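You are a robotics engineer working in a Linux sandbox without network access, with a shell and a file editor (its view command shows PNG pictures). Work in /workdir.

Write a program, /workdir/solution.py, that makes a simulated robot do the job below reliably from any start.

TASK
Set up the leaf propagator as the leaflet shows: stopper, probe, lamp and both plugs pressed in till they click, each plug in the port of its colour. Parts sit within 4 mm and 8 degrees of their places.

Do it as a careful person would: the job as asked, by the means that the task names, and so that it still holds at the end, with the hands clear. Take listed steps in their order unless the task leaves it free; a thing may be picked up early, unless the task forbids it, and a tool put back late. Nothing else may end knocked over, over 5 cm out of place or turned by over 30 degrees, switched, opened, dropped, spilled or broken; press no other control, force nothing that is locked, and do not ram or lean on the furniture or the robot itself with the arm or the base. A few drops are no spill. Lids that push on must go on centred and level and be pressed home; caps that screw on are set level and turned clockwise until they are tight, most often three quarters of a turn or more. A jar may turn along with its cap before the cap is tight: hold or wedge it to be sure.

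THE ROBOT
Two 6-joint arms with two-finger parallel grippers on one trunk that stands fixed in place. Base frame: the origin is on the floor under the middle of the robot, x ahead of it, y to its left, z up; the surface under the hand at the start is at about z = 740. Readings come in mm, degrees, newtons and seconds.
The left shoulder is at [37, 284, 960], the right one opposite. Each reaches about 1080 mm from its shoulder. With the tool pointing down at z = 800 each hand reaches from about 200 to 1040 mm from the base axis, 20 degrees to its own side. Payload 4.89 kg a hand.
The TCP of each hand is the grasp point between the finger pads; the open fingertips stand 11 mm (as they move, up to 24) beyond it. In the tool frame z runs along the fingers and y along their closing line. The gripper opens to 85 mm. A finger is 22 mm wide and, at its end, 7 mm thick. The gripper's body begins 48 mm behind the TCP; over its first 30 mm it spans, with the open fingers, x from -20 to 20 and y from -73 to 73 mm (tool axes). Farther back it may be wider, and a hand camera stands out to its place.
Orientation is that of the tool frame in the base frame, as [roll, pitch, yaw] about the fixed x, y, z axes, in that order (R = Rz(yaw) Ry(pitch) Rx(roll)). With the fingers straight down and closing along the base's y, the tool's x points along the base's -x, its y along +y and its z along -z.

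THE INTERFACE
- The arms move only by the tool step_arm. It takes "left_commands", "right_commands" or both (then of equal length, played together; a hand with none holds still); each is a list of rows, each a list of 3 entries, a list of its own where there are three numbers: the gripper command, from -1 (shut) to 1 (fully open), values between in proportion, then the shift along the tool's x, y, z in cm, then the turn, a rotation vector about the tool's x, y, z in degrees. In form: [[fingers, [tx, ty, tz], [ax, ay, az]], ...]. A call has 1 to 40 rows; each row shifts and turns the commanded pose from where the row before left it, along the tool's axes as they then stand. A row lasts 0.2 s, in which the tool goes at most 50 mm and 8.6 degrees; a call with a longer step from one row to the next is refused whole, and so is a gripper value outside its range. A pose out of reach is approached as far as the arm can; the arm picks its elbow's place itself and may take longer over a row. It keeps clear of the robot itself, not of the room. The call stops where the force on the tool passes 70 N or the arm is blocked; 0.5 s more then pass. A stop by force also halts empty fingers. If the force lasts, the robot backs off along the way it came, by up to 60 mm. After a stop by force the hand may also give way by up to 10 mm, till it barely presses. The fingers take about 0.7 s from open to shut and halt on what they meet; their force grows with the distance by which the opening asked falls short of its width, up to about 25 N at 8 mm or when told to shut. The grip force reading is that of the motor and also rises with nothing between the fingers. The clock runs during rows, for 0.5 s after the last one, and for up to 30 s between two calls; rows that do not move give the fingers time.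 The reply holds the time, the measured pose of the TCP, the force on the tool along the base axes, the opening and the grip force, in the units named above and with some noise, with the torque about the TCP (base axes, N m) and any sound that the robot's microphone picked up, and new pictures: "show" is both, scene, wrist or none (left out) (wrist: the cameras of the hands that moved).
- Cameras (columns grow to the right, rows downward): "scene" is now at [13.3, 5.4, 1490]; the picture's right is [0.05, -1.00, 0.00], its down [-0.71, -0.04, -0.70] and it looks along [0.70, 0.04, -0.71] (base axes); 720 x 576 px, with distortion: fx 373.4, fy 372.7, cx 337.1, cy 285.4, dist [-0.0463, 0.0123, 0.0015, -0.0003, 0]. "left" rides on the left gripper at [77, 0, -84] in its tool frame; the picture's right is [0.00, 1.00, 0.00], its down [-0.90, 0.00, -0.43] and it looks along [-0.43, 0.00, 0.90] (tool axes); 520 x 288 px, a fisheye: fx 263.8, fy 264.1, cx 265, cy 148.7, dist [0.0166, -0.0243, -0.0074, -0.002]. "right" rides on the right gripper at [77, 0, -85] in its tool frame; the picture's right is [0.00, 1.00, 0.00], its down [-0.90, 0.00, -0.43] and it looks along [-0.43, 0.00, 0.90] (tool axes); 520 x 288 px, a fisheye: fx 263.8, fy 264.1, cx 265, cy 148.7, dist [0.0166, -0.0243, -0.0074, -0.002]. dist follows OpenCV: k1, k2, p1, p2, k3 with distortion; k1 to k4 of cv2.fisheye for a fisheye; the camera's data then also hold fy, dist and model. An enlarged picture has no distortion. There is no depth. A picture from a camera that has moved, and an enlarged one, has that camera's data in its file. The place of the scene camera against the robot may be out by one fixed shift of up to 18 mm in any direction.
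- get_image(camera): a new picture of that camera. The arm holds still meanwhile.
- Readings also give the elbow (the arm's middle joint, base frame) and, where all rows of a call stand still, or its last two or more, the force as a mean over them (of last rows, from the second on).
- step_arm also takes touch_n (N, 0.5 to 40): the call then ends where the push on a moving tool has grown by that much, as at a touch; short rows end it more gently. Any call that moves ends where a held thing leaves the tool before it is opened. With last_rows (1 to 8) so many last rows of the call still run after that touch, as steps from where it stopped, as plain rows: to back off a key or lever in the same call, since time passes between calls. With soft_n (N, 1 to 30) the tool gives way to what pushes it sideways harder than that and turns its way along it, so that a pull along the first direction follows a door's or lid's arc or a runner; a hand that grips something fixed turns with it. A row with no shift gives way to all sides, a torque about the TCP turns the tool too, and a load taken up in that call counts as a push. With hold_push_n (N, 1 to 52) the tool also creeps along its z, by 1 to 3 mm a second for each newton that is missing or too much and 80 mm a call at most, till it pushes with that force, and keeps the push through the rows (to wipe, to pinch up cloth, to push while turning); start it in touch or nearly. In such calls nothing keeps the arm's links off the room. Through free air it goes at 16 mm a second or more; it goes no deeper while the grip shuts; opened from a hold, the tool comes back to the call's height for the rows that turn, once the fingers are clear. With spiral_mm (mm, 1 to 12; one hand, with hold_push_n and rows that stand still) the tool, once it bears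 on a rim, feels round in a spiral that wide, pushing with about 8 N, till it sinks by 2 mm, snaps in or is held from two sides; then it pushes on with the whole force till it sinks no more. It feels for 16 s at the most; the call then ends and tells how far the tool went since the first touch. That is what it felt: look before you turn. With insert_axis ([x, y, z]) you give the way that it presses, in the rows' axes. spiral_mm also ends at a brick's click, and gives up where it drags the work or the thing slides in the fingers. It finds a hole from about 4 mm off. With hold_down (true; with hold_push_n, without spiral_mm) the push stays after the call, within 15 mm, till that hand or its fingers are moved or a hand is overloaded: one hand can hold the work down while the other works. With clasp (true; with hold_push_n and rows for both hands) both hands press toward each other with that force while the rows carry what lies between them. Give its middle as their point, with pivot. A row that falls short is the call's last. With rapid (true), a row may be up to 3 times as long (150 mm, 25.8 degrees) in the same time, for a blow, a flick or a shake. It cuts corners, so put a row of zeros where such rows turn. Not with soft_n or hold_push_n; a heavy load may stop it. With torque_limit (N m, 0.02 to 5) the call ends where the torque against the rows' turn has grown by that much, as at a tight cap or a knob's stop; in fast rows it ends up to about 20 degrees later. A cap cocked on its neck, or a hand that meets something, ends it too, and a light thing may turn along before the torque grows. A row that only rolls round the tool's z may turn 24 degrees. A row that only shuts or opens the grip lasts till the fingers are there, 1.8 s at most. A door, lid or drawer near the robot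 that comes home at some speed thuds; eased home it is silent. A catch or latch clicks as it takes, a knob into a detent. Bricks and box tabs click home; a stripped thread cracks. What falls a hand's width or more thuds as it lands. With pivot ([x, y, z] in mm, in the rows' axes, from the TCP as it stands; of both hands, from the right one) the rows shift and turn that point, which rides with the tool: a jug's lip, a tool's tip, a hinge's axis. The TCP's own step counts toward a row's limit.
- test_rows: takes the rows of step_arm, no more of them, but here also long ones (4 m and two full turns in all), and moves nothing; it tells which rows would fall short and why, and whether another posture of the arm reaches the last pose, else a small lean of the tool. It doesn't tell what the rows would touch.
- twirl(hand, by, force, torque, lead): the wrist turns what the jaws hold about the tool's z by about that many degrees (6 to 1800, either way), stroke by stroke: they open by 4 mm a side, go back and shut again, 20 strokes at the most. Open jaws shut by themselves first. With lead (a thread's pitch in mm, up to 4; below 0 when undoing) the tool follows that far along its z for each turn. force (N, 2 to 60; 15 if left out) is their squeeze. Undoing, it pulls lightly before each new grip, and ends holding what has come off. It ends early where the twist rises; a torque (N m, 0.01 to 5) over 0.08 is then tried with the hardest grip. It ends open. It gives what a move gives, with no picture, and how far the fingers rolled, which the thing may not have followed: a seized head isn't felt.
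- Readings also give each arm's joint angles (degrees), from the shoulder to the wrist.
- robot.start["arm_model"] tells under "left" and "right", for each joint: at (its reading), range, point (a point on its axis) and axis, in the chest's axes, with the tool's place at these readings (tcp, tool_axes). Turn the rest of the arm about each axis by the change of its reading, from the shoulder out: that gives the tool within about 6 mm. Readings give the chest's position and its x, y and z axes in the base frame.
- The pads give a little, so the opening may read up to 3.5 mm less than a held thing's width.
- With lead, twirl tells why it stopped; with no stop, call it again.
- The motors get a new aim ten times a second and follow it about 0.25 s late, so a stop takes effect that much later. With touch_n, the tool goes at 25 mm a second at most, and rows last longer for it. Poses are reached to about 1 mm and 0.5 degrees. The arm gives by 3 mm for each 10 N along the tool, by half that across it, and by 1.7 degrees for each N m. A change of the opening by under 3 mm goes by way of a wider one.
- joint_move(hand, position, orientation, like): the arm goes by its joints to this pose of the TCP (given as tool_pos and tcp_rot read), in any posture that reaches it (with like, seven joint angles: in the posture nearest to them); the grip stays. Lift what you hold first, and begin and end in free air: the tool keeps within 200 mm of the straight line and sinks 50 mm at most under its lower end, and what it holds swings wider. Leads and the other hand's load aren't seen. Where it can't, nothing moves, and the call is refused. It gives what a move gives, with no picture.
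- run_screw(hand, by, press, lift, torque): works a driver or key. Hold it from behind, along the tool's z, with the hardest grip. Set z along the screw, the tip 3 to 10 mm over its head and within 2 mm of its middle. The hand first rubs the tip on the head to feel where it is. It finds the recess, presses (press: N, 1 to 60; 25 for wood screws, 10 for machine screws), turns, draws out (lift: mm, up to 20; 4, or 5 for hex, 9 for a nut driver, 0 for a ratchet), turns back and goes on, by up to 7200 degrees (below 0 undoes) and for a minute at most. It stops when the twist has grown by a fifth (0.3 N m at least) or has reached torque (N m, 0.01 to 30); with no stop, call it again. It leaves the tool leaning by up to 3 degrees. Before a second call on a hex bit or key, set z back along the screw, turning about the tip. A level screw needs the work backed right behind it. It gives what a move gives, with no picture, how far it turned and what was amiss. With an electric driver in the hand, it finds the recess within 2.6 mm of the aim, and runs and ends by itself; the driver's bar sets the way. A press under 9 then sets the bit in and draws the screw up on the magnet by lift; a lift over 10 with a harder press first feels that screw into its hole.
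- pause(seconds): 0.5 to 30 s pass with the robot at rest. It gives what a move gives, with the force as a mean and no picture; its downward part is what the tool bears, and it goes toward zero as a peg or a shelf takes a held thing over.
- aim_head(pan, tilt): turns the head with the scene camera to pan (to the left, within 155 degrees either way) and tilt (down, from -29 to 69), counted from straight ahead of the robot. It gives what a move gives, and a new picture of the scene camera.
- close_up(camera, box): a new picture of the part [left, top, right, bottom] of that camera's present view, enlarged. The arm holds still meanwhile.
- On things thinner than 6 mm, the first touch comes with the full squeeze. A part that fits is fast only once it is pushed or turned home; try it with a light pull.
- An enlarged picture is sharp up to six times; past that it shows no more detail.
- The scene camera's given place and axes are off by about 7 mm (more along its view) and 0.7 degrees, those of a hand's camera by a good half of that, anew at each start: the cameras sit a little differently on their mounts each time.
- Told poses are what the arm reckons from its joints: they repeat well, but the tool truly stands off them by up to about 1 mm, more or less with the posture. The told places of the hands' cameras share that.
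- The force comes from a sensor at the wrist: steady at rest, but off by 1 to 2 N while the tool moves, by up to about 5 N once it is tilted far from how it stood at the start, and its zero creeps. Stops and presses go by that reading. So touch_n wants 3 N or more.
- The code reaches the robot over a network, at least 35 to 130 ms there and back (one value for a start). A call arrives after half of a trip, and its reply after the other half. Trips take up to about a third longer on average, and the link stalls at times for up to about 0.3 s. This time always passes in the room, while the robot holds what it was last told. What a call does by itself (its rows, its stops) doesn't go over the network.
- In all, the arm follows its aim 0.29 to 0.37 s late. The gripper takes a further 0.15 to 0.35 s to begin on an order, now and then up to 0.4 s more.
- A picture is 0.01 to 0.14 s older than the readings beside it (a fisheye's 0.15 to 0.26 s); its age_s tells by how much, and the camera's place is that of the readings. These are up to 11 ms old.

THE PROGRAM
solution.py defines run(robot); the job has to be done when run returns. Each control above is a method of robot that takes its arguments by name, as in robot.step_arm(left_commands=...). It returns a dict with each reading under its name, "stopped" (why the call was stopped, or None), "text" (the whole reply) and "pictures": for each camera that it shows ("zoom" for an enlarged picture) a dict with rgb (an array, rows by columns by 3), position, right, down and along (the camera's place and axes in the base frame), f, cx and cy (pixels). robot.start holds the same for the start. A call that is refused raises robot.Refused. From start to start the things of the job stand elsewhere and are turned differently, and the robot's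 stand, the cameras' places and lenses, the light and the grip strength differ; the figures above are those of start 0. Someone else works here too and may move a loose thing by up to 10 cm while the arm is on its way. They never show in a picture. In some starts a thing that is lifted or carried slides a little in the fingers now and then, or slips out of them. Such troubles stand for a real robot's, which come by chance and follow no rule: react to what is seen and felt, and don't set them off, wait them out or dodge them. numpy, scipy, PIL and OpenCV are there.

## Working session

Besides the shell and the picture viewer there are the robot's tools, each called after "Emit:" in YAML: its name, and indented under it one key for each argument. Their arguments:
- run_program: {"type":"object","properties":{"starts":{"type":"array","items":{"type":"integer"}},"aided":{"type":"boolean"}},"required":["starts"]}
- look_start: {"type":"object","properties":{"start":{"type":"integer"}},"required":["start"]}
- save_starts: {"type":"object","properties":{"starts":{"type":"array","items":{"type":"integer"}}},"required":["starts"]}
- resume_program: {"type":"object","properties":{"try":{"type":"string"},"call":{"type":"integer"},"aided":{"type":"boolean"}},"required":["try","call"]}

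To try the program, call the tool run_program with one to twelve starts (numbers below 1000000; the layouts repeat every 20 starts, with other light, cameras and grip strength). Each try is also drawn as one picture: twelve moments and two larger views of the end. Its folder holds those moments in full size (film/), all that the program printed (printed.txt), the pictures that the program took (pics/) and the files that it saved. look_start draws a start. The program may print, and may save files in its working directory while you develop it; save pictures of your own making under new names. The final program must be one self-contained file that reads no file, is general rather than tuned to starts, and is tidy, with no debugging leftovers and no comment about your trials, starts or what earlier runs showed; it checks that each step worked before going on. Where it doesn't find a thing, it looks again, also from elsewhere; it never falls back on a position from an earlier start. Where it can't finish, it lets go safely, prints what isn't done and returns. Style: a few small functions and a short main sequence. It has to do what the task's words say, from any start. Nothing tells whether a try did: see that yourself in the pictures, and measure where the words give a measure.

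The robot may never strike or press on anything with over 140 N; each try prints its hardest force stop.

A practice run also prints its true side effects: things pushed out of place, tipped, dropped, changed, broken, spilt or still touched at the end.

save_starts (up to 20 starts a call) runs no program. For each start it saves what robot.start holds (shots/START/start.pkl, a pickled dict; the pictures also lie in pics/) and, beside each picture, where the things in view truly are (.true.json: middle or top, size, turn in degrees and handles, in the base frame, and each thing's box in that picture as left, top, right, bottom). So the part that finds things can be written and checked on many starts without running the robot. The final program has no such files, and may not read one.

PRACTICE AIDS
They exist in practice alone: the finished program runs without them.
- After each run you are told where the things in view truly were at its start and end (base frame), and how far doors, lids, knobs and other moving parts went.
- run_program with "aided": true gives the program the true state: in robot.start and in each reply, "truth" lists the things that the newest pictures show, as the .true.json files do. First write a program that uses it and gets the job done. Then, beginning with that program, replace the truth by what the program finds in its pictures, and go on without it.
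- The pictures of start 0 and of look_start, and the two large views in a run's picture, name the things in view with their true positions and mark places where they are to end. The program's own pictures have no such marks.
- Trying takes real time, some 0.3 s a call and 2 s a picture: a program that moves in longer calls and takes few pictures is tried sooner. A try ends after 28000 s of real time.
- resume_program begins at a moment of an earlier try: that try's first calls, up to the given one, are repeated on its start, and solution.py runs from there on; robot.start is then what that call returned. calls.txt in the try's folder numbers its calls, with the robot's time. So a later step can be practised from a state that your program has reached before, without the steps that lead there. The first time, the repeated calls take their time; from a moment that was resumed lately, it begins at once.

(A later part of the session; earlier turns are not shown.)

```bash
cd /workdir/dev; wc -l *.py; cat build.sh; cat a_geom.py b_see.py
```

```text
   145 a_geom.py
   244 b_see.py
   190 c_arm.py
   199 d_parts.py
    84 debug.py
    36 e1.py
    28 e2.py
    30 e3.py
   225 e_bench.py
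   269 f_job.py
    56 lib.py
    48 m1.py
    55 m2.py
    21 m3.py
    16 m4.py
    17 pics.py
    10 rep.py
    12 sheet.py
    23 t1.py
    36 t2.py
    17 t3.py
    30 t4.py
    11 t5.py
     9 t6.py
    20 t7.py
    13 t8.py
     9 t9.py
     6 v1.py
    41 x0.py
  1900 total
#!/bin/bash
cd /workdir/dev
if [ "$1" = final ]; then cat [a-z]_*.py > ../solution.py; else cat [a-z]_*.py debug.py $1 > ../solution.py; fi
python -m py_compile ../solution.py && wc -l ../solution.py
"""Sets up the leaf propagator: grid, cells, dome, stopper, probe, lamp and plugs, in the leaflet's order.

Lengths are in mm and angles in degrees. A pose is a 4 x 4 matrix in the robot's base frame.
"""
from contextlib import suppress
from copy import copy
from dataclasses import dataclass
from functools import cache, cached_property
from itertools import chain, product

import cv2
import numpy as np
from scipy.ndimage import gaussian_filter1d
from scipy.spatial import ConvexHull
from scipy.spatial.transform import Rotation

TABLE = 740.0
UP = np.array([0.0, 0.0, 1.0])
DOWN = np.diag([-1.0, 1.0, -1.0, 1.0])
RANDOM = np.random.default_rng(1)


class Trouble(Exception):
    """A step did not go as it should."""


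def first(item):
    return item[0]


def ranked(scored):
    return sorted(scored, key=first, reverse=True)


# ---------------------------------------------------------------- geometry

def pose(position, rotation=np.eye(3)):
    result = np.eye(4)
    result[:3, :3], result[:3, 3] = rotation, position
    return result


def shift(x=0.0, y=0.0, z=0.0):
    return pose([x, y, z])


def turn(axis, angle):
    return pose(0, Rotation.from_euler(axis, angle, degrees=True).as_matrix())


def nudge(six):
    """The pose made of a shift and a rotation vector."""
    return pose(six[:3], cv2.Rodrigues(np.radians(six[3:]))[0])


def inv(T):
    return np.linalg.inv(T)


def apply(T, points):
    return np.asarray(points, float) @ T[:3, :3].T + T[:3, 3]


def unit(v):
    return v / (np.linalg.norm(v, axis=-1, keepdims=True) + 1e-12)


def gap(A, B):
    return np.linalg.norm(A[:3, 3] - B[:3, 3])


def angle(a, b):
    return np.degrees(np.arccos(np.clip(unit(a) @ unit(b), -1, 1)))


def heading(v):
    return np.degrees(np.arctan2(v[1], v[0]))


def rect(w, h, z, x=0.0, y=0.0):
    return np.array([[x + a * w / 2, y + b * h / 2, z] for a, b in product((-1, 1), repeat=2)])


def disc(diameter, z, x=0.0, y=0.0):
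    a = np.linspace(0, 2 * np.pi, 48, endpoint=False)
    return np.c_[x + diameter / 2 * np.cos(a), y + diameter / 2 * np.sin(a), np.full(48, z)]


def solid(*faces):
    return np.vstack(faces)


def is_solid(points):
    return np.linalg.matrix_rank(points - points[0], 0.01) == 3


def surface(points, count):
    """Points spread evenly over a convex solid, each with its outward normal times its share of the area."""
    hull = ConvexHull(points)
    a, b, c = points[hull.simplices].transpose(1, 0, 2)
    areas = np.cumsum(np.linalg.norm(np.cross(b - a, c - a), axis=1) / 2)
    k = np.searchsorted(areas, (np.arange(count) + 0.5) / count * areas[-1])
    u, v = (np.arange(count)[:, None] * [0.7549, 0.5698] % 1).T[..., None]
    return a[k] + np.sqrt(u) * ((b - a)[k] + v * (c - b)[k]), hull.equations[k, :3] * areas[-1] / count


def box(xs, ys, zs):
    """A box as the pose of its middle and its half sizes."""
    low, high = np.sort([xs, ys, zs]).T
    return pose((low + high) / 2), (high - low) / 2


def corners(boxes):
    return np.vstack([apply(middle, half * np.array(list(product((-1, 1), repeat=3)))) for middle, half in boxes])


def bevelled(piece, bevel):
    middle, half = piece
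    return corners([(middle, half - bevel * (1 - axis)) for axis in np.eye(3)])


def placed(T, boxes):
    return [(T @ middle, half) for middle, half in boxes]


def distance(points, boxes):
    """How far each point is from the nearest box; below zero inside one."""
    nearest = np.full(len(points), np.inf)
    for middle, half in boxes:
        out = np.abs((points - middle[:3, 3]) @ middle[:3, :3]) - half
        nearest = np.minimum(nearest, np.linalg.norm(np.maximum(out, 0), axis=1) + np.minimum(out.max(1), 0))
    return nearest


def hidden(eye, points, boxes):
    """Which points a box hides from the eye."""
    result = np.zeros(len(points), bool)
    for middle, half in boxes:
        start, ends = apply(inv(middle), eye), apply(inv(middle), points)
        cuts = (np.array([[-half], [half]]) - start) / (ends - start + 1e-9)
        enter, leave = cuts.min(0).max(1), cuts.max(0).min(1)
        result |= (enter < leave) & (enter < 0.985) & (leave > 0)
    return result


# ---------------------------------------------------------------- pictures

def ramp(value, low, high):
    return np.clip((value - low) / (high - low), 0, 1)


class View:
    """An enlarged picture of a ball in the room, the pose of its camera and the boxes that block its sight."""

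    def __init__(self, picture, camera, centre, radius, covers=(), cast=None):
        self.rgb = picture["rgb"].astype(np.float32)
        self.f, self.middle = picture["f"], np.array([picture["cx"], picture["cy"]])
        self.pose, self.centre, self.radius, self.covers = camera, np.asarray(centre, float), radius, list(covers)
        r, g, b = np.log(cv2.GaussianBlur(self.rgb, (0, 0), 0.7) + 10).transpose(2, 0, 1)
        self.warm, self.green, self.light = r - b, g - (r + b) / 2, (r + g + b) / 3
        plain = (np.abs(self.warm) < 0.4) & (self.green < 0.3)
        self.table = plain & (self.green >= np.percentile(self.green[plain], 80)) if plain.any() else ~plain
        self.cast = cast or (np.clip(np.median(self.warm[self.table]), -0.2, 0.2), np.clip(np.median(self.green[self.table]), 0.04, 0.2))

    def behind(self, boxes):
        """The same view with more boxes in its way."""
        view = copy(self)
        view.colours, view.covers = self.colours, self.covers + boxes
        return view

    def ignoring(self, boxes):
        """The same view without what lies in line with the boxes."""
        eye = self.pose[:3, 3]
        return self.behind([(pose(eye + (middle[:3, 3] - eye) / 10, middle[:3, :3]), half / 10) for middle, half in boxes])

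    def on_level(self, uv, z):
        """Where the rays of pixels meet the height z."""
        rays = np.c_[(np.atleast_2d(uv) - self.middle) / self.f, np.ones(len(np.atleast_2d(uv)))] @ self.pose[:3, :3].T
        return self.pose[:3, 3] + rays * (z - self.pose[2, 3]) / np.minimum(rays[:, 2:], -1e-3)

    def pixels(self, T, points):
        """The pixels of points whose frame has the pose T in the camera's frame."""
        q = apply(T, points)
        return q[..., :2] / np.maximum(q[..., 2:], 1) * self.f + self.middle

    def project(self, points):
        return self.pixels(inv(self.pose), points)

    def inside(self, uv, border=2):
        return ((uv > border) & (uv < np.array(self.rgb.shape[1::-1]) - 1 - border)).all(-1)

    @cached_property
    def colours(self):
        """How much each pixel has of each colour, judged against the green of the table."""
        warm, green, light = self.warm - self.cast[0], self.green - self.cast[1], self.light - np.median(self.light[self.table])
        cool = ramp(np.abs(warm), 0.45, 0.3)
        grey = ramp(green, -0.05, -0.1) * cool
        return {"grey": grey, "white": grey * ramp(light, 0.1, 0.4), "black": grey * ramp(light, 0.3, 0.0),
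                "table": ramp(green, -0.1, -0.05) * ramp(green, 0.25, 0.12) * cool,
                "pot": ramp(green, 0.06, 0.2) * cool,
                "print": ramp(cv2.blur(np.abs(light - cv2.GaussianBlur(light, (0, 0), 2)), (15, 15)), 0.008, 0.02) * grey,
                "dark": -light / 0.7, "bright": light / 0.5 + 0.2,
                "wood": ramp(warm, 0.3, 0.45) * ramp(green, 0.12, 0.02) * ramp(green, -0.35, -0.25),
                "yellow": ramp(warm, 0.4, 0.6) * ramp(green + light / 10, -0.05, 0.03),
                "red": ramp(warm, 0.2, 0.4) * ramp(green, -0.22, -0.35), "blue": ramp(warm, -0.25, -0.55)}


def sample(image, uv):
    return cv2.remap(image, uv.astype(np.float32), None, cv2.INTER_LINEAR)


def search(view, marks, z, period, count=1):
    """The best scores and level poses for a pattern of coloured patches (colour, x, y, w, h, weight)."""
    centre, span = view.on_level(view.project(view.centre), z)[0], view.radius
    reach = max(np.hypot(abs(x) + w / 2, abs(y) + h / 2) for _, x, y, w, h, _ in marks)
    step = max(reach / 50, span / 200, 0.8)
    n, pad = int(span * 1.2 / step), int(reach / step) + 1
    axis = np.arange(-n - pad, n + pad + 1) * step
    plane = np.stack([*np.meshgrid(axis, axis), np.zeros((len(axis),) * 2)], -1).astype(np.float32)
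    outside = np.hypot(*np.meshgrid(axis[pad:-pad], axis[pad:-pad])) > span * 1.2
    found = []
    for yaw in np.arange(*period, np.clip(np.degrees(2.5 * step / reach), 3, 10)):
        T = shift(*centre[:2], z) @ turn("z", yaw)
        uv = view.pixels(inv(view.pose) @ T, plane)
        layers = {c: sample(view.colours[c], uv).clip(0, 1) for c in {mark[0] for mark in marks}}
        score = np.where(outside, -99.0, 0.0)
        for colour, x, y, w, h, weight in marks:
            mean = cv2.blur(layers[colour], (int(w / step) // 2 * 2 + 1, int(h / step) // 2 * 2 + 1))
            i, j = pad + round(y / step), pad + round(x / step)
            mean = mean[i:i + 2 * n + 1, j:j + 2 * n + 1]
            score += abs(weight) * np.log(0.02 + (mean if weight > 0 else 1 - mean))
        for _ in range(count):
            i, j = np.unravel_index(score.argmax(), score.shape)
            found.append((score[i, j], T @ shift((j - n) * step, (i - n) * step)))
            cv2.circle(score, (int(j), int(i)), pad, -99.0, -1)
    best, full = [], sum(abs(mark[5]) for mark in marks)
    for score, T in ranked(found):
        if len(best) < count and all(gap(T, other) > reach * 0.8 for _, other in best):
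            best.append((np.exp(score / full), T))
    return best


def blobs(mask, thickness, most):
    """The middles of the largest patches of a mask that are thick enough and have no more than the given area."""
    kernel = cv2.getStructuringElement(cv2.MORPH_ELLIPSE, (int(thickness / 2) * 2 + 1,) * 2)
    _, _, stats, middles = cv2.connectedComponentsWithStats(cv2.morphologyEx(mask.astype(np.uint8), cv2.MORPH_OPEN, kernel))
    areas = stats[1:, cv2.CC_STAT_AREA]
    return [middles[k + 1] for k in np.argsort(-areas) if most / 20 < areas[k] < most][:3]


def hunt(view, part, floor, known):
    """Poses in which the part, resting on the floor in any attitude, covers a patch of its colour that no known shape explains."""
    scale = view.f / apply(inv(view.pose), view.centre)[2]
    gains = {colour: 2 * view.colours[colour] - 1 for colour, _, _ in part.coat}
    for points, colour in known:
        if colour in gains and apply(inv(view.pose), points)[:, 2].min() > 20:
            rim = cv2.convexHull(view.project(points).astype(np.int32))
            cv2.polylines(cv2.fillConvexPoly(gains[colour], rim, 0.0), [rim], True, 0.0, int(4 * scale) + 1)
    colour, coated, normals = part.coat[0]
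    middle, eye = coated.mean(0), view.pose[:3, 3]
    feet, area = part.feet, np.linalg.norm(normals, axis=1).sum() / 4

    def judge(turns, places):
        R = turns.as_matrix()
        points = (feet - middle) @ R.transpose(0, 2, 1) + places[:, None]
        heights = floor(points)
        in_hole = (R[:, 2, 2, None] > 0.95) & (feet[:, 2] < 0) & (heights > TABLE + 20)
        places[:, 2] += np.where(in_hole, -np.inf, heights - points[..., 2]).max(1)
        score = 0
        for colour, points, normals in part.coat:
            rays = (points - middle) @ R.transpose(0, 2, 1) + (places - eye)[:, None]
            facing = np.maximum(-np.einsum("ijk,ijk->ij", normals @ R.transpose(0, 2, 1), rays), 0) / (rays ** 2).sum(2) ** 1.5
            score += (facing * sample(gains[colour], view.project(rays + eye))).sum(1) * (view.f / scale) ** 2 / area
        return score

    found = []
    for pixel in blobs(gains[colour] > 0, 6 * scale, 5 * area * scale ** 2):
        spots = np.vstack([view.on_level(pixel, TABLE + z) for z in range(2, 190, 3)])
        spots = spots[(np.abs(spots[:, 2] - floor(spots) - part.size * 0.7) < part.size * 0.7) & ~hidden(eye, spots, view.covers)]
        if not len(spots):
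            continue
        places, kinds = RANDOM.choice(spots, 1200), np.arange(1200) % len(part.rests)
        turns = Rotation.from_rotvec(RANDOM.uniform(0, 2 * np.pi, (1200, 1)) * UP) * Rotation.from_matrix(np.array(part.rests)[kinds, :3, :3])
        best = np.lexsort((-judge(turns, places), kinds)).reshape(len(part.rests), -1).T.ravel()[:40]
        turns, places = turns[best], places[best]
        ups = np.repeat(turns.as_matrix()[:, 2], 10, 0)
        for spread in np.geomspace(1, 0.1, 16):
            steps = RANDOM.normal(0, spread, (40, 10, 6)) * (RANDOM.random((40, 10, 6)) < 0.5) * (np.arange(10) > 0)[:, None]
            parents = np.repeat(np.arange(40), 10)
            turns = Rotation.from_rotvec(steps.reshape(-1, 6)[:, 3:] * 0.25) * turns[parents]
            places = places[parents] + steps.reshape(-1, 6)[:, :3] * (2 + part.size / 10)
            scores = judge(turns, places) + 3 * ((turns.as_matrix()[:, 2] * ups).sum(1) - 1)
            best = scores.reshape(40, 10).argmax(1) + np.arange(40) * 10
            turns, places, scores = turns[best], places[best], scores[best]
        distinct = []
        for k in np.argsort(-scores):
            T = pose(places[k], turns[k].as_matrix()) @ pose(-middle)
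            if scores[k] > 0.1 and all(angle(T[:3, 2], other[:3, 2]) > 10 or gap(T, other) > part.size / 2 for other in distinct):
                distinct.append(T)
        found += distinct[:7]
    return found


def outline(view, T, shapes):
    """Points on the visible outlines of convex shapes, their outward normals in the picture and their colours."""
    hulls = []
    for points, _ in shapes:
        order = cv2.convexHull(view.pixels(T, points).astype(np.float32), returnPoints=False)[:, 0]
        hulls.append((points[order], view.pixels(T, points[order]), is_solid(points)))
    points, normals, colours = [], [], []
    for (rim, uv, thick), (_, colour) in zip(hulls, shapes):
        sides, spans = np.roll(uv, -1, 0) - uv, np.roll(rim, -1, 0) - rim
        ends = np.r_[0, np.cumsum(np.linalg.norm(sides, axis=1))]
        count = int(np.clip(ends[-1] / 6, 16, 100))
        k, part = np.divmod(np.interp((np.arange(count) + 0.5) / count * ends[-1], ends, np.arange(len(ends))), 1)
        k = k.astype(int)
        at = rim[k] + spans[k] * part[:, None]
        pixels = view.pixels(T, at)
        keep = view.inside(pixels) & ~hidden(view.pose[:3, 3], apply(view.pose @ T, at), view.covers) & (thick or inv(T)[2, 3] > rim[0, 2])
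        for _, other, other_thick in hulls:
            if thick and other_thick and other is not uv:
                edge = unit(np.roll(other, -1, 0) - other)[:, ::-1] * [1, -1]
                keep &= ((pixels[:, None] - other) * edge).sum(2).max(1) > 1
        points.append(at[keep])
        normals.append((unit(sides)[:, ::-1] * [1, -1])[k[keep]])
        colours += [colour] * keep.sum()
    return np.vstack(points), np.vstack(normals), np.array(colours)


def edges(view, T, shapes, reach):
    """Outline points, their normals, the edge pixel that matches each, whether there is one, and pixels per mm."""
    points, normals, colours = outline(view, T, shapes)
    if not len(points):
        return points, normals, normals, np.zeros(0, bool), 1.0
    uv, scale = view.pixels(T, points), view.f / apply(T, points)[:, 2].mean()
    reach = max(reach * scale, 2.0)
    steps = np.arange(-reach - 3, reach + 3.01, 0.5)
    lines = uv[:, None] + steps[:, None] * normals[:, None]
    across = normals[:, None, ::-1] * [1, -1]
    profile = sum(sample(view.rgb, lines + k * across) for k in (-1, 0, 1)) / 3
    slope = 2 * np.linalg.norm(gaussian_filter1d(profile, 1.5, axis=1, order=1), axis=2)
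    gate = np.ones_like(slope)
    for colour in set(colours) - {"any"}:
        share = sample(view.colours[colour.lstrip("-")], lines[colours == colour])
        drop = np.roll(share, 5, 1) - np.roll(share, -5, 1)
        gate[colours == colour] = ramp(-drop if colour[0] == "-" else drop, 0.1, 0.4)
    peak = (slope >= np.roll(slope, 1, 1)) & (slope > np.roll(slope, -1, 1)) & (np.abs(steps) <= reach)
    worth = peak * gate * np.sqrt(slope) * (slope > 3) * np.exp(-0.7 * (steps / reach) ** 2) * view.inside(lines, 1)
    rows, k = np.arange(len(uv)), np.clip(worth.argmax(1), 1, len(steps) - 2)
    before, top, after = slope[rows, k - 1], slope[rows, k], slope[rows, k + 1]
    offset = steps[k] + 0.25 * np.clip((after - before) / np.maximum(2 * top - before - after, 1e-6), -1, 1)
    return points, normals, uv + offset[:, None] * normals, worth[rows, k] > 0.5, scale


def align(sights, sigma, reach):
    """Fits unknowns x, with spreads sigma, so that outlines lie on edges.

    A sight is (view, shapes, place), where place(x) is the pose of the shapes in the camera's frame.
    Returns x and, for each sight, the share of its outline that then lies on an edge.
    """
    sigma, x = np.r_[sigma, 0.3], np.zeros(len(sigma) + 1)  # the last unknown is how much all outlines swell
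    for width in np.geomspace(reach, 0.6, 3 + int(np.log2(reach + 1))):
        matches = [edges(view, place(x[:-1]), shapes, width) for view, shapes, place in sights]

        def misses(x):
            return [((view.pixels(place(x[:-1]), points) - uv) * normals).sum(1) + x[-1] * scale
                    for (view, _, place), (points, normals, uv, _, scale) in zip(sights, matches)]

        base = np.concatenate(misses(x))
        slopes = np.array([np.concatenate(misses(x + 0.01 * e)) - base for e in np.eye(len(x))]).T / 0.01
        loose = np.concatenate([np.full(len(ok), max(width * scale / 3, 0.5)) for *_, ok, scale in matches])
        trust = np.concatenate([ok * min(1, 25 / (len(ok) + 1)) / (0.3 + 0.15 * scale) ** 2 for *_, ok, scale in matches])
        step = np.zeros(len(x))
        for _ in range(8):
            weight = trust / (1 + ((base + slopes @ step) / loose) ** 2) ** 2
            step = -np.linalg.solve(slopes.T * weight @ slopes + np.diag(sigma ** -2), slopes.T * weight @ base + x / sigma ** 2)
        x = x + step
    x[-1] = np.clip(x[-1], -0.3, 0.3)
    return x[:-1], [(ok & (np.abs(miss) < 0.8 + 0.2 * scale)).sum() / max(len(ok), 20)
                    for miss, (*_, ok, scale) in zip(misses(x), matches)]


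def fit(views, shapes, T, sigma, reach, pivot=np.eye(4)):
    """The pose near T at which the shapes fit the views, and how well they fit the last. Sigma holds for the pivot, a pose in T's frame."""
    back = inv(pivot)
    x, shares = align([(view, shapes, lambda x, near=inv(view.pose) @ T @ pivot: near @ nudge(x) @ back) for view in views], sigma, reach)
    return T @ pivot @ nudge(x) @ back, shares[-1]
```

```bash
cd /workdir/dev; cat c_arm.py d_parts.py
```

```text
# ---------------------------------------------------------------- the robot

UPPER_ARM, FOREARM, WRIST, TOOL, SIDEWAYS = 425.0, 392.0, 100.0, 242.0, 134.0
OPEN, HOVER = 85.0, 80.0
MOUNT = shift(77.0, 0.0, -84.5) @ turn("y", -25.5) @ turn("z", 90)
STILL = [[0, 0, 0], [0, 0, 0]]
OPEN_PADS = [(np.array([[a * x, s * y, z] for a in (-1, 1) for y in (42.55, 49.55) for x, z in ((8, 10.2), (10.75, 7.4), (10.75, -27))]),
              "any") for s in (-1, 1)]


def tip(width):
    """How far the fingertips stand beyond the TCP at this opening."""
    return np.interp(width, [0, 15, 30, 45, 60, 85], [24.3, 24.4, 23.7, 21.8, 18.9, 11.0])


def fingers(width):
    end, half = tip(width), width / 2
    return [box((-x, x), (s * half, s * (half + y)), (end - far, end - near))
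            for s in (-1, 1) for x, y, near, far in ((8, 7, 0, 4), (11, 7, 3, 38), (8, 14, 20, 38), (19, 28, 38, 62))]


def gripper(width):
    """The gripper and its camera as boxes in the tool frame."""
    return fingers(width) + [box((-20, 20), (-60 - width / 6, 60 + width / 6), (-85, -42)),
                             box((-38, 38), (-42, 42), (-142, -70)), box((62, 104), (-17, 17), (-118, -80))]


def skin(boxes):
    """Points spread over the faces of boxes."""
    clouds = []
    for middle, half in boxes:
        grid = np.array(list(product(*(np.linspace(-1, 1, min(int(h / 8), 4) + 2) for h in half))))
        clouds.append(apply(middle, grid[np.abs(grid).max(1) > 0.999] * half))
    return np.vstack(clouds)


@cache
def hand(width):
    return skin(gripper(width))


class Link:
    """The robot, its latest readings and its head camera."""

    def __init__(self, robot):
        self.robot, self.state = robot, robot.start
        self.correction, self.sounds = np.eye(4), []

    def call(self, name, **arguments):
        try:
            self.state = {**self.state, **getattr(self.robot, name)(**arguments)}
        except self.robot.Refused as refusal:
            raise Trouble(f"{name} was refused: {refusal}") from refusal
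        self.sounds += [line for line in self.state["text"].splitlines() if line.startswith("heard")]
        return self.state

    def heard(self, sound):
        return any(sound in line for line in self.sounds)

    def zoom(self, camera, centre, half):
        size = np.array(self.robot.start["pictures"][camera]["rgb"].shape[1::-1])
        half = np.minimum(half, size / 2)
        centre = np.clip(centre, half, size - half)
        return self.call("close_up", camera=camera, box=np.r_[centre - half, centre + half].round(1).tolist())["pictures"]["zoom"]

    def overview(self, balls):
        """Enlarged pictures of balls in the room, taken by the head's camera."""
        lens, views = self.call("aim_head", pan=0, tilt=48)["pictures"]["scene"], []
        camera = self.correction @ pose(lens["position"], np.array([lens[k] for k in ("right", "down", "along")]).T)
        for centre, radius in balls:
            q = apply(inv(camera), centre)
            picture = self.zoom("scene", q[:2] / q[2] * lens["f"] + [lens["cx"], lens["cy"]], lens["f"] * radius / q[2] * np.array([1, 0.8]))
            views.append(View(picture, camera, centre, radius))
        return views


class Arm:
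    def __init__(self, link, side):
        self.link, self.side, self.sign = link, side, 1 if side == "left" else -1
        start = link.robot.start
        self.shoulder = np.add(start["chest position"], start["arm_model"][side]["point"][0])
        self.rest = shift(560, self.sign * 360, TABLE + 450) @ DOWN
        self.opening, self.mount, self.cast = OPEN, MOUNT, None
        self.load = self.held = None

    def reading(self, name):
        return np.array(self.link.state[f"{self.side}_{name}"], float)

    @property
    def pose(self):
        return pose(self.reading("tool_pos"), Rotation.from_euler("xyz", self.reading("tcp_rot"), degrees=True).as_matrix())

    @property
    def width(self):
        return float(self.reading("grip_width"))

    @property
    def holding(self):
        return self.load is not None and self.width > 7

    def sees(self, point):
        q = apply(inv(self.pose @ self.mount), point)
        return q[2] < 320 and angle(q, UP) < 24

    def wrist(self, position, pointing):
        """The wrist's middle, the normal of the arm's plane and the axis of the last joint but one."""
        middle = position - TOOL * pointing
        out = middle - self.shoulder
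        yaw = np.arctan2(out[1], out[0]) + self.sign * np.arcsin(min(1, SIDEWAYS / np.hypot(*out[:2])))
        normal = np.array([-np.sin(yaw), np.cos(yaw), 0])
        return middle, normal, unit(np.cross(pointing, normal))

    def roll(self, T):
        axis = self.wrist(T[:3, 3], T[:3, 2])[2]
        return np.degrees(np.arctan2(axis @ T[:3, 1], -axis @ T[:3, 0]))

    def joints(self, T):
        """The places of the arm's joints from the elbow to the flange, or None if the pose is out of reach."""
        middle, normal, axis = self.wrist(T[:3, 3], T[:3, 2])
        inner = middle - WRIST * axis
        outer = inner + self.sign * (SIDEWAYS - 7) * normal
        root = self.shoulder - self.sign * 7 * normal
        length, along = np.linalg.norm(outer - root), unit(outer - root)
        if not 175 < length < UPPER_ARM + FOREARM - 10 or middle[0] < 280 or abs(self.roll(T)) > 170 or abs(normal @ T[:3, 2]) > 0.9:
            return None
        foot = (UPPER_ARM ** 2 - FOREARM ** 2 + length ** 2) / (2 * length)
        elbow = root + foot * along + np.sqrt(UPPER_ARM ** 2 - foot ** 2) * np.cross(along, normal)
        return np.array([elbow, outer, inner, middle, middle + 100 * T[:3, 2]])

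    def crowding(self, poses, cloud, obstacles):
        """How close the arm and the points on its tool come to obstacles; infinite if they touch or are out of reach."""
        joints = [self.joints(T) for T in poses]
        if any(places is None for places in joints):
            return np.inf
        spine = np.vstack([np.linspace(places[:-1], places[1:], 5).reshape(-1, 3) for places in joints])
        room = np.r_[distance(spine, obstacles) - 72, distance(np.vstack([apply(T, cloud) for T in poses]), obstacles)]
        return np.exp(-room / 6).sum() if room.min() > 0 else np.inf

    def path(self, A, B, stride=45.0):
        """Poses on the straight way from A to B, with the wrist rolling within its range."""
        rolls = self.roll(A), self.roll(B)
        swing = max(abs(rolls[1] - rolls[0]) + angle(A[:3, 2], B[:3, 2]),
                    np.degrees(Rotation.from_matrix(A[:3, :3].T @ B[:3, :3]).magnitude()))
        count, poses = int(max(gap(A, B) / stride, swing / min(7.0, stride / 4))) + 1, []
        for t in np.arange(1, count) / count:
            position, pointing = A[:3, 3] * (1 - t) + B[:3, 3] * t, unit(A[:3, 2] * (1 - t) + B[:3, 2] * t)
            x = -self.wrist(position, pointing)[2]
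            poses.append(pose(position, np.c_[x, np.cross(pointing, x), pointing]) @ turn("z", rolls[0] * (1 - t) + rolls[1] * t))
        return poses + [B]

    def step(self, rows, **options):
        command = float(np.clip(self.opening / OPEN * 2 - 1, -1, 1))
        return self.link.call("step_arm", **{f"{self.side}_commands": [[command, *row] for row in rows]}, **options)

    def go(self, *goals, stride=45.0, **options):
        """Moves straight from goal to goal; returns why it was stopped, if it was."""
        poses, rows = [self.pose], []
        for goal in goals:
            poses += self.path(poses[-1], goal, stride)
        for A, B in zip(poses, poses[1:]):
            move = inv(A) @ B
            twist = Rotation.from_matrix(move[:3, :3]).as_rotvec(degrees=True)
            pieces = int(np.linalg.norm(twist) / 8.5) + 1
            rows += [[(move[:3, 3] / 10 / pieces).tolist(), (twist / pieces).tolist()]] * pieces
            rows += [STILL] * any(B is goal for goal in goals)
        for k in range(0, len(rows), 40):
            if self.step(rows[k:k + 40], **options)["stopped"]:
                break
        return self.link.state["stopped"]

    def reach(self, *goals, **options):
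        """Moves straight from goal to goal and insists on getting to the last."""
        stopped = self.go(*goals, **options)
        if stopped or gap(self.pose, goals[-1]) > 8:
            raise Trouble(f"the {self.side} hand fell short: {stopped}")

    def grip(self, opening):
        self.opening = opening
        self.step([STILL])

    def look(self, centre, radius):
        """An enlarged picture of a ball in the room, taken by the hand's camera."""
        self.link.call("pause", seconds=0.5)
        camera, lens = self.pose @ self.mount, self.link.robot.start["pictures"][self.side]
        q = apply(inv(camera), centre)
        pixel = np.array([lens["cx"], lens["cy"]]) + lens["f"] * np.radians(angle(q, UP)) * unit(q[:2])
        picture = self.link.zoom(self.side, pixel, lens["f"] * max(np.arctan(radius / np.linalg.norm(q)), 0.15))
        return View(picture, camera, centre, radius, placed(self.pose, fingers(self.width)), self.cast)


# ---------------------------------------------------------------- the parts

SIDES = ((1, 0), (0, 1), (-1, 0), (0, -1))
WELL, SOCKET, BLUE_PORT, YELLOW_PORT = (-35.25, -13.55), (-35.25, 76.6), (78.1, -43.6), (78.1, 31.6)
FLOOR, LEDGE, DECK, VENT = 12.0, 22.0, 30.0, 71.0
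SPARE_HOLE, LEAD = (17.6, -12.0, 32.0), 380.0
HOLES = [(31 * a, 31 * b) for a, b in product((-1, 1), repeat=2)]
UPRIGHT, LYING = np.eye(4), turn("y", -90)


def around(colour, out, along, across, weight, skew=0):
    """Four like patches about the middle of a pattern."""
    return [(colour, a * out - b * skew, b * out + a * skew, *((across, along) if a else (along, across)), weight) for a, b in SIDES]


def block(w, h, low, high, x=0.0, y=0.0):
    return box((x - w / 2, x + w / 2), (y - h / 2, y + h / 2), (low, high))


def from_above(tips, spins, leans):
    """Poses of the fingertips that come down on each of the tip poses, turned and leaning in each way."""
    return [T @ turn("z", spin) @ shift(z=11 * np.sin(np.radians(abs(lean))) / 2) @ DOWN @ turn("y", lean)
            for T, spin, lean in product(tips, spins, leans)]


@dataclass(eq=False)
class Part:
    """A thing on the bench. Its frame is upright, with the origin on the face that it rests on when it is in place."""
    name: str
    boxes: list
    marks: list = ()                # its pattern of colours, as seen from above
    level: float = 0.0              # the height of that pattern over the bench
    period: tuple = (0, 360)        # the turns under which it looks different
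    shapes: tuple = ()              # its outlines, each with the colour inside it
    paint: tuple = ()               # its coloured solids
    rests: tuple = (UPRIGHT,)       # the attitudes in which it may lie
    tips: list = ()                 # where the fingertips may take it
    depth: float = 0.0              # how far it sinks into its place
    clicks: bool = False
    tied: object = None             # the part at the other end of its lead
    pose: np.ndarray = None
    views: tuple = ()               # the close views that have shown it in this pose

    @cached_property
    def size(self):
        return np.linalg.norm(np.ptp(corners(self.boxes), axis=0)) / 2

    @cached_property
    def coat(self):
        """For each of its colours, points on its surface and their normals."""
        pieces = [(colour, *surface(points, 300 // len(self.paint))) for points, colour in self.paint]
        return [(colour, *(np.vstack([piece[k] for piece in pieces if piece[0] == colour]) for k in (1, 2)))
                for colour in dict.fromkeys(colour for _, colour in self.paint)]

    @cached_property
    def feet(self):
        """Points with which it may touch what it rests on."""
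        solids = [points for points, _ in self.shapes if is_solid(points)] if self.rests[1:] else [corners([b]) for b in self.boxes]
        return np.vstack([np.vstack([points[::len(points) // 50 + 1], surface(points, 120 // len(solids))[0]]) for points in solids])

    @property
    def middle(self):
        points = corners(self.boxes)
        return apply(self.pose, (points.min(0) + points.max(0)) / 2)

    def standing(self, view, count=1):
        """Scores and poses that the part may have if it stands on the bench."""
        found = search(view, self.marks, TABLE + self.level, self.period, count) if self.marks else []
        return [(score, T @ shift(z=-self.level)) for score, T in found]

    def settle(self, T, *views):
        """The pose near T that fits the views, and how well it fits the last."""
        tilt = 1.5 if T[2, 2] > 0.998 else 4
        pivot = pose(corners(self.boxes).mean(0), T[:3, :3].T)
        return fit(views, self.shapes, T, [6, 6, 1, tilt, tilt, 8], 4 + self.size / 25, pivot)

    def orient(self, view):
        """Settles what the outlines leave open about the pose."""

    def holds(self):
        """Poses of the fingertips on the part, each with the part's width there."""
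        return self.tips

    def spins(self):
        """The turns that make no difference in its place."""
        return range(0, 360, self.period[1])


class Peg(Part):
    """A round handle with a pin. If it stands, its lead leaves it along its x; if it lies, x is up."""

    def __init__(self, name, colour, width, length, pin, lead=None):
        thick, depth = max(d for d, _ in pin), max(z for _, z in pin)
        handle = solid(disc(width - 2, 0), disc(width, 1.2), disc(width, length - 1.4), disc(width - 2.6, length))
        super().__init__(name, [block(width * 0.85, width * 0.85, 0, length), block(thick, thick, -depth, 0)], depth=depth, clicks=True,
                         shapes=((handle, colour), (solid(*(disc(d, -z) for d, z in pin)), "any")), paint=((handle, colour),),
                         rests=(UPRIGHT, LYING, turn("y", -90 + np.degrees(np.arctan2((width - pin[-1][0]) / 2, depth + 4))), turn("y", 180)))
        self.colour, self.width, self.length, self.lead = colour, width, length, lead

    def orient(self, view):
        turns = [self.pose @ turn("z", spin) for spin in range(0, 360, 3)]
        if abs(self.pose[2, 2]) < 0.8:
            self.pose = max(turns, key=lambda T: T[2, 0])
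        elif self.lead:
            line = np.linspace([self.width, 0, self.lead], [self.width + 14, 0, self.lead - 2], 8)
            self.pose = turns[sample(view.colours[self.colour], view.project(np.array([apply(T, line) for T in turns]))).sum(1).argmax()]

    def holds(self):
        spins = (-30, -15, 0, 15, 30, 150, 165, 180, 195, 210) if self.lead else range(0, 360, 20)
        if self.pose[2, 2] > 0.8:
            tips = from_above([shift(z=max(5, self.length - 20))], spins, (0, -20, 20, -35, 35))
        elif self.pose[2, 2] < -0.8:
            tips = from_above([shift(z=self.length - 4) @ turn("x", 180)], spins, (-45, 45))
        else:
            sink, edge = self.width / 2 - 1.5, self.lead + 3 if self.lead else 2
            tips = [slanted(sink, edge, lean) for lean in (25, 35, 45, 55)]
            tips += from_above([shift(1.5 - sink, 0, self.length - 7) @ turn("y", 90)], (0, 180), (0, -20, 20, -40, 40, -55, 55))
        return [(T, self.width) for T in tips]

    def spins(self):
        return range(0, 360, 20)


def slanted(drop, edge, lean):
    """Fingertips that lean back over a lying peg: they sink by drop below its axis and end at edge on it."""
    sine, cosine = np.sin(np.radians(lean)), np.cos(np.radians(lean))
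    corner = pose([-drop, 0, edge + drop * cosine / sine], np.array([[0, 0, -1], [0, -1, 0], [-1, 0, 0]]))
    return corner @ turn("y", lean) @ shift(8.5)


def wide(width, tips):
    return [(T, width) for T in tips]


def base_part():
    x, y = WELL
    return Part("base", [block(226, 183, 0, FLOOR), box((-113, x - 60), (-91.5, 91.5), (0, DECK)), box((x + 60, 113), (-91.5, 91.5), (0, DECK)),
                         box((-113, 113), (-91.5, y - 60), (0, DECK)), box((-113, 113), (y + 60, 91.5), (0, DECK))],
                [("white", 0, 0, 220, 176, 1), ("blue", *BLUE_PORT, 14, 14, 0.5), ("yellow", *YELLOW_PORT, 14, 14, 0.5),
                 ("white", 0, 100, 220, 12, -0.3), ("white", 122, 0, 12, 176, -0.3), ("white", -122, 0, 12, 176, -0.3)], DECK,
                shapes=((rect(226, 183, DECK), "bright"), (rect(135, 135, DECK, *WELL), "any"), (rect(16.8, 10.5, DECK, *SOCKET), "any"),
                        (disc(21.6, DECK, *BLUE_PORT), "blue"), (disc(21.6, DECK, *YELLOW_PORT), "yellow")))


def grid_part():
    bars = [placed(turn("z", spin), [block(116, thick, 0, 20, 0, y)])[0] for spin in (0, 90) for y, thick in ((-54.25, 7.5), (0, 23), (54.25, 7.5))]
    return Part("grid", bars,
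                around("grey", 30, 16, 50, 1) + around("black", 54, 112, 6, 0.5) + around("black", 70, 112, 12, -0.7)
                + around("black", 31, 34, 34, -0.3, 31), 20, (0, 90),
                shapes=((rect(116, 116, 20), "any"), *((rect(39, 39, 20, *hole), "any") for hole in HOLES)),
                paint=tuple((corners([bar]), "black") for bar in bars), depth=DECK - FLOOR,
                tips=wide(23, from_above([turn("z", spin) @ shift(31, 0, 5) for spin in range(0, 360, 90)], (0, 180), (0, -15, 15, -30, 30))))


def cell_part():
    pot = (solid(rect(40, 40, 40), rect(32, 32, 0)), "pot")
    tips = from_above([shift(z=25)], range(0, 360, 90), (0, -20, 20)) + from_above([shift(z=22)], range(0, 360, 90), (-40, 40, -55, 55, -90, 90, -135, 135))
    cell = Part("cell", [block(40, 40, 20, 44), block(35, 35, 0, 20), block(30, 30, 44, 49)],
                [("table", 0, 0, 34, 34, -3), ("pot", 0, 0, 64, 64, 2), ("pot", 0, 0, 24, 24, -2)]
                + around("dark", 14, 7, 7, 1) + around("bright", 9, 8, 8, 1, 9), 42, (0, 90),
                shapes=(pot, (rect(37.3, 37.3, 40), "dark")), paint=(pot,), rests=(UPRIGHT, turn("y", -84.3), turn("y", -84.3), turn("y", 180)),
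                tips=wide(40, tips), depth=20)
    normals = cell.coat[0][2]
    normals[unit(normals)[:, 2] > 0.9] = 0
    return cell


def dome_part():
    rings = tuple((solid(disc(21, VENT, x), disc(21, 62, x)), colour) for x, colour in ((-40, "red"), (40, "blue")))
    return Part("dome", [block(132, 132, 0, 62), block(31, 12, 62, 80), block(18, 18, 62, VENT, -40), block(18, 18, 62, VENT, 40)],
                [("red", -40, 0, 20, 20, 1), ("blue", 40, 0, 20, 20, 1), ("white", 0, 0, 28, 10, 0.3)], 70,
                shapes=((rect(131.6, 131.6, 62), "any"), *rings, (disc(9.7, VENT, -40), "any"), (disc(9.7, VENT, 40), "any")), paint=rings,
                tips=wide(12, from_above([shift(z=65)], (0, 180), (0, -20, 20))), depth=40)


def lamp_part():
    post, head, tenon = block(21.8, 15, 0, 149.8), block(33.7, 116.8, 136, 149.2, 0, -66.7), block(16, 10, -20, 0)
    shapes = ((bevelled(post, 1.6), "yellow"), (bevelled(head, 1.9), "yellow"), (corners([tenon]), "yellow"))
    tips = wide(22, from_above([shift(0, 3, 122)], (90, 270), (0, -20, 20)) + from_above([shift(0, 0, 90)], (90, 270), (-45, 45, -90, 90)))
    tips += wide(15, from_above([shift(z=z) for z in (60, 90)], (0, 180), (-45, 45, -60, 60, -90, 90)))
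    return Part("lamp", [post, head, tenon], shapes=shapes, paint=shapes[:2], tips=tips, depth=20, clicks=True,
                rests=(UPRIGHT, turn("y", -87), turn("y", 87), turn("x", -90), turn("x", 180)))


def furniture():
    """The parts block, the leaflet and the wall along the bench's right edge."""
    wood = [("wood", x, y, 64, 36, 1) for x in (-102, -34, 34, 102) for y in (-20, 20)]
    wood += [("wood", 0, s * 62, 270, 16, -2) for s in (-1, 1)] + [("wood", s * 155, 0, 16, 76, -2) for s in (-1, 1)]
    paper = [("grey", 0, 14, 410, 22, 1), ("grey", 0, -10, 410, 16, -1), ("print", 0, 100, 380, 100, 1), ("table", -232, 5, 24, 20, 0.3),
             ("grey", -195, 10, 24, 16, 0.3), ("grey", 195, 10, 24, 16, 0.3), ("table", 232, 5, 24, 20, 0.1)]
    lean = turn("x", -30)
    sheet = placed(lean, [box((-215, 215), (0, 40), (0, 300))])
    wall, edge = [box((-1500, 1500), (5, 300), (-100, 1000))], [("table", 0, -16, 300, 28, 1), ("table", 0, 16, 300, 28, -1), ("grey", 0, 16, 300, 28, 1)]
    return [Part("parts block", [block(275, 80, 0, 32)], wood, 16, (-180, 0),
                 shapes=((corners([block(275, 80, 0, 32)]), "wood"), (disc(9.7, 0) + SPARE_HOLE, "-wood"))),
            Part("leaflet", sheet, paper, 0, (-130, -50), shapes=((apply(lean @ turn("x", 90), rect(424, 300, 0, 0, 150)), "bright"),)),
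            Part("wall", wall, edge, 0, (174, 187))]
```

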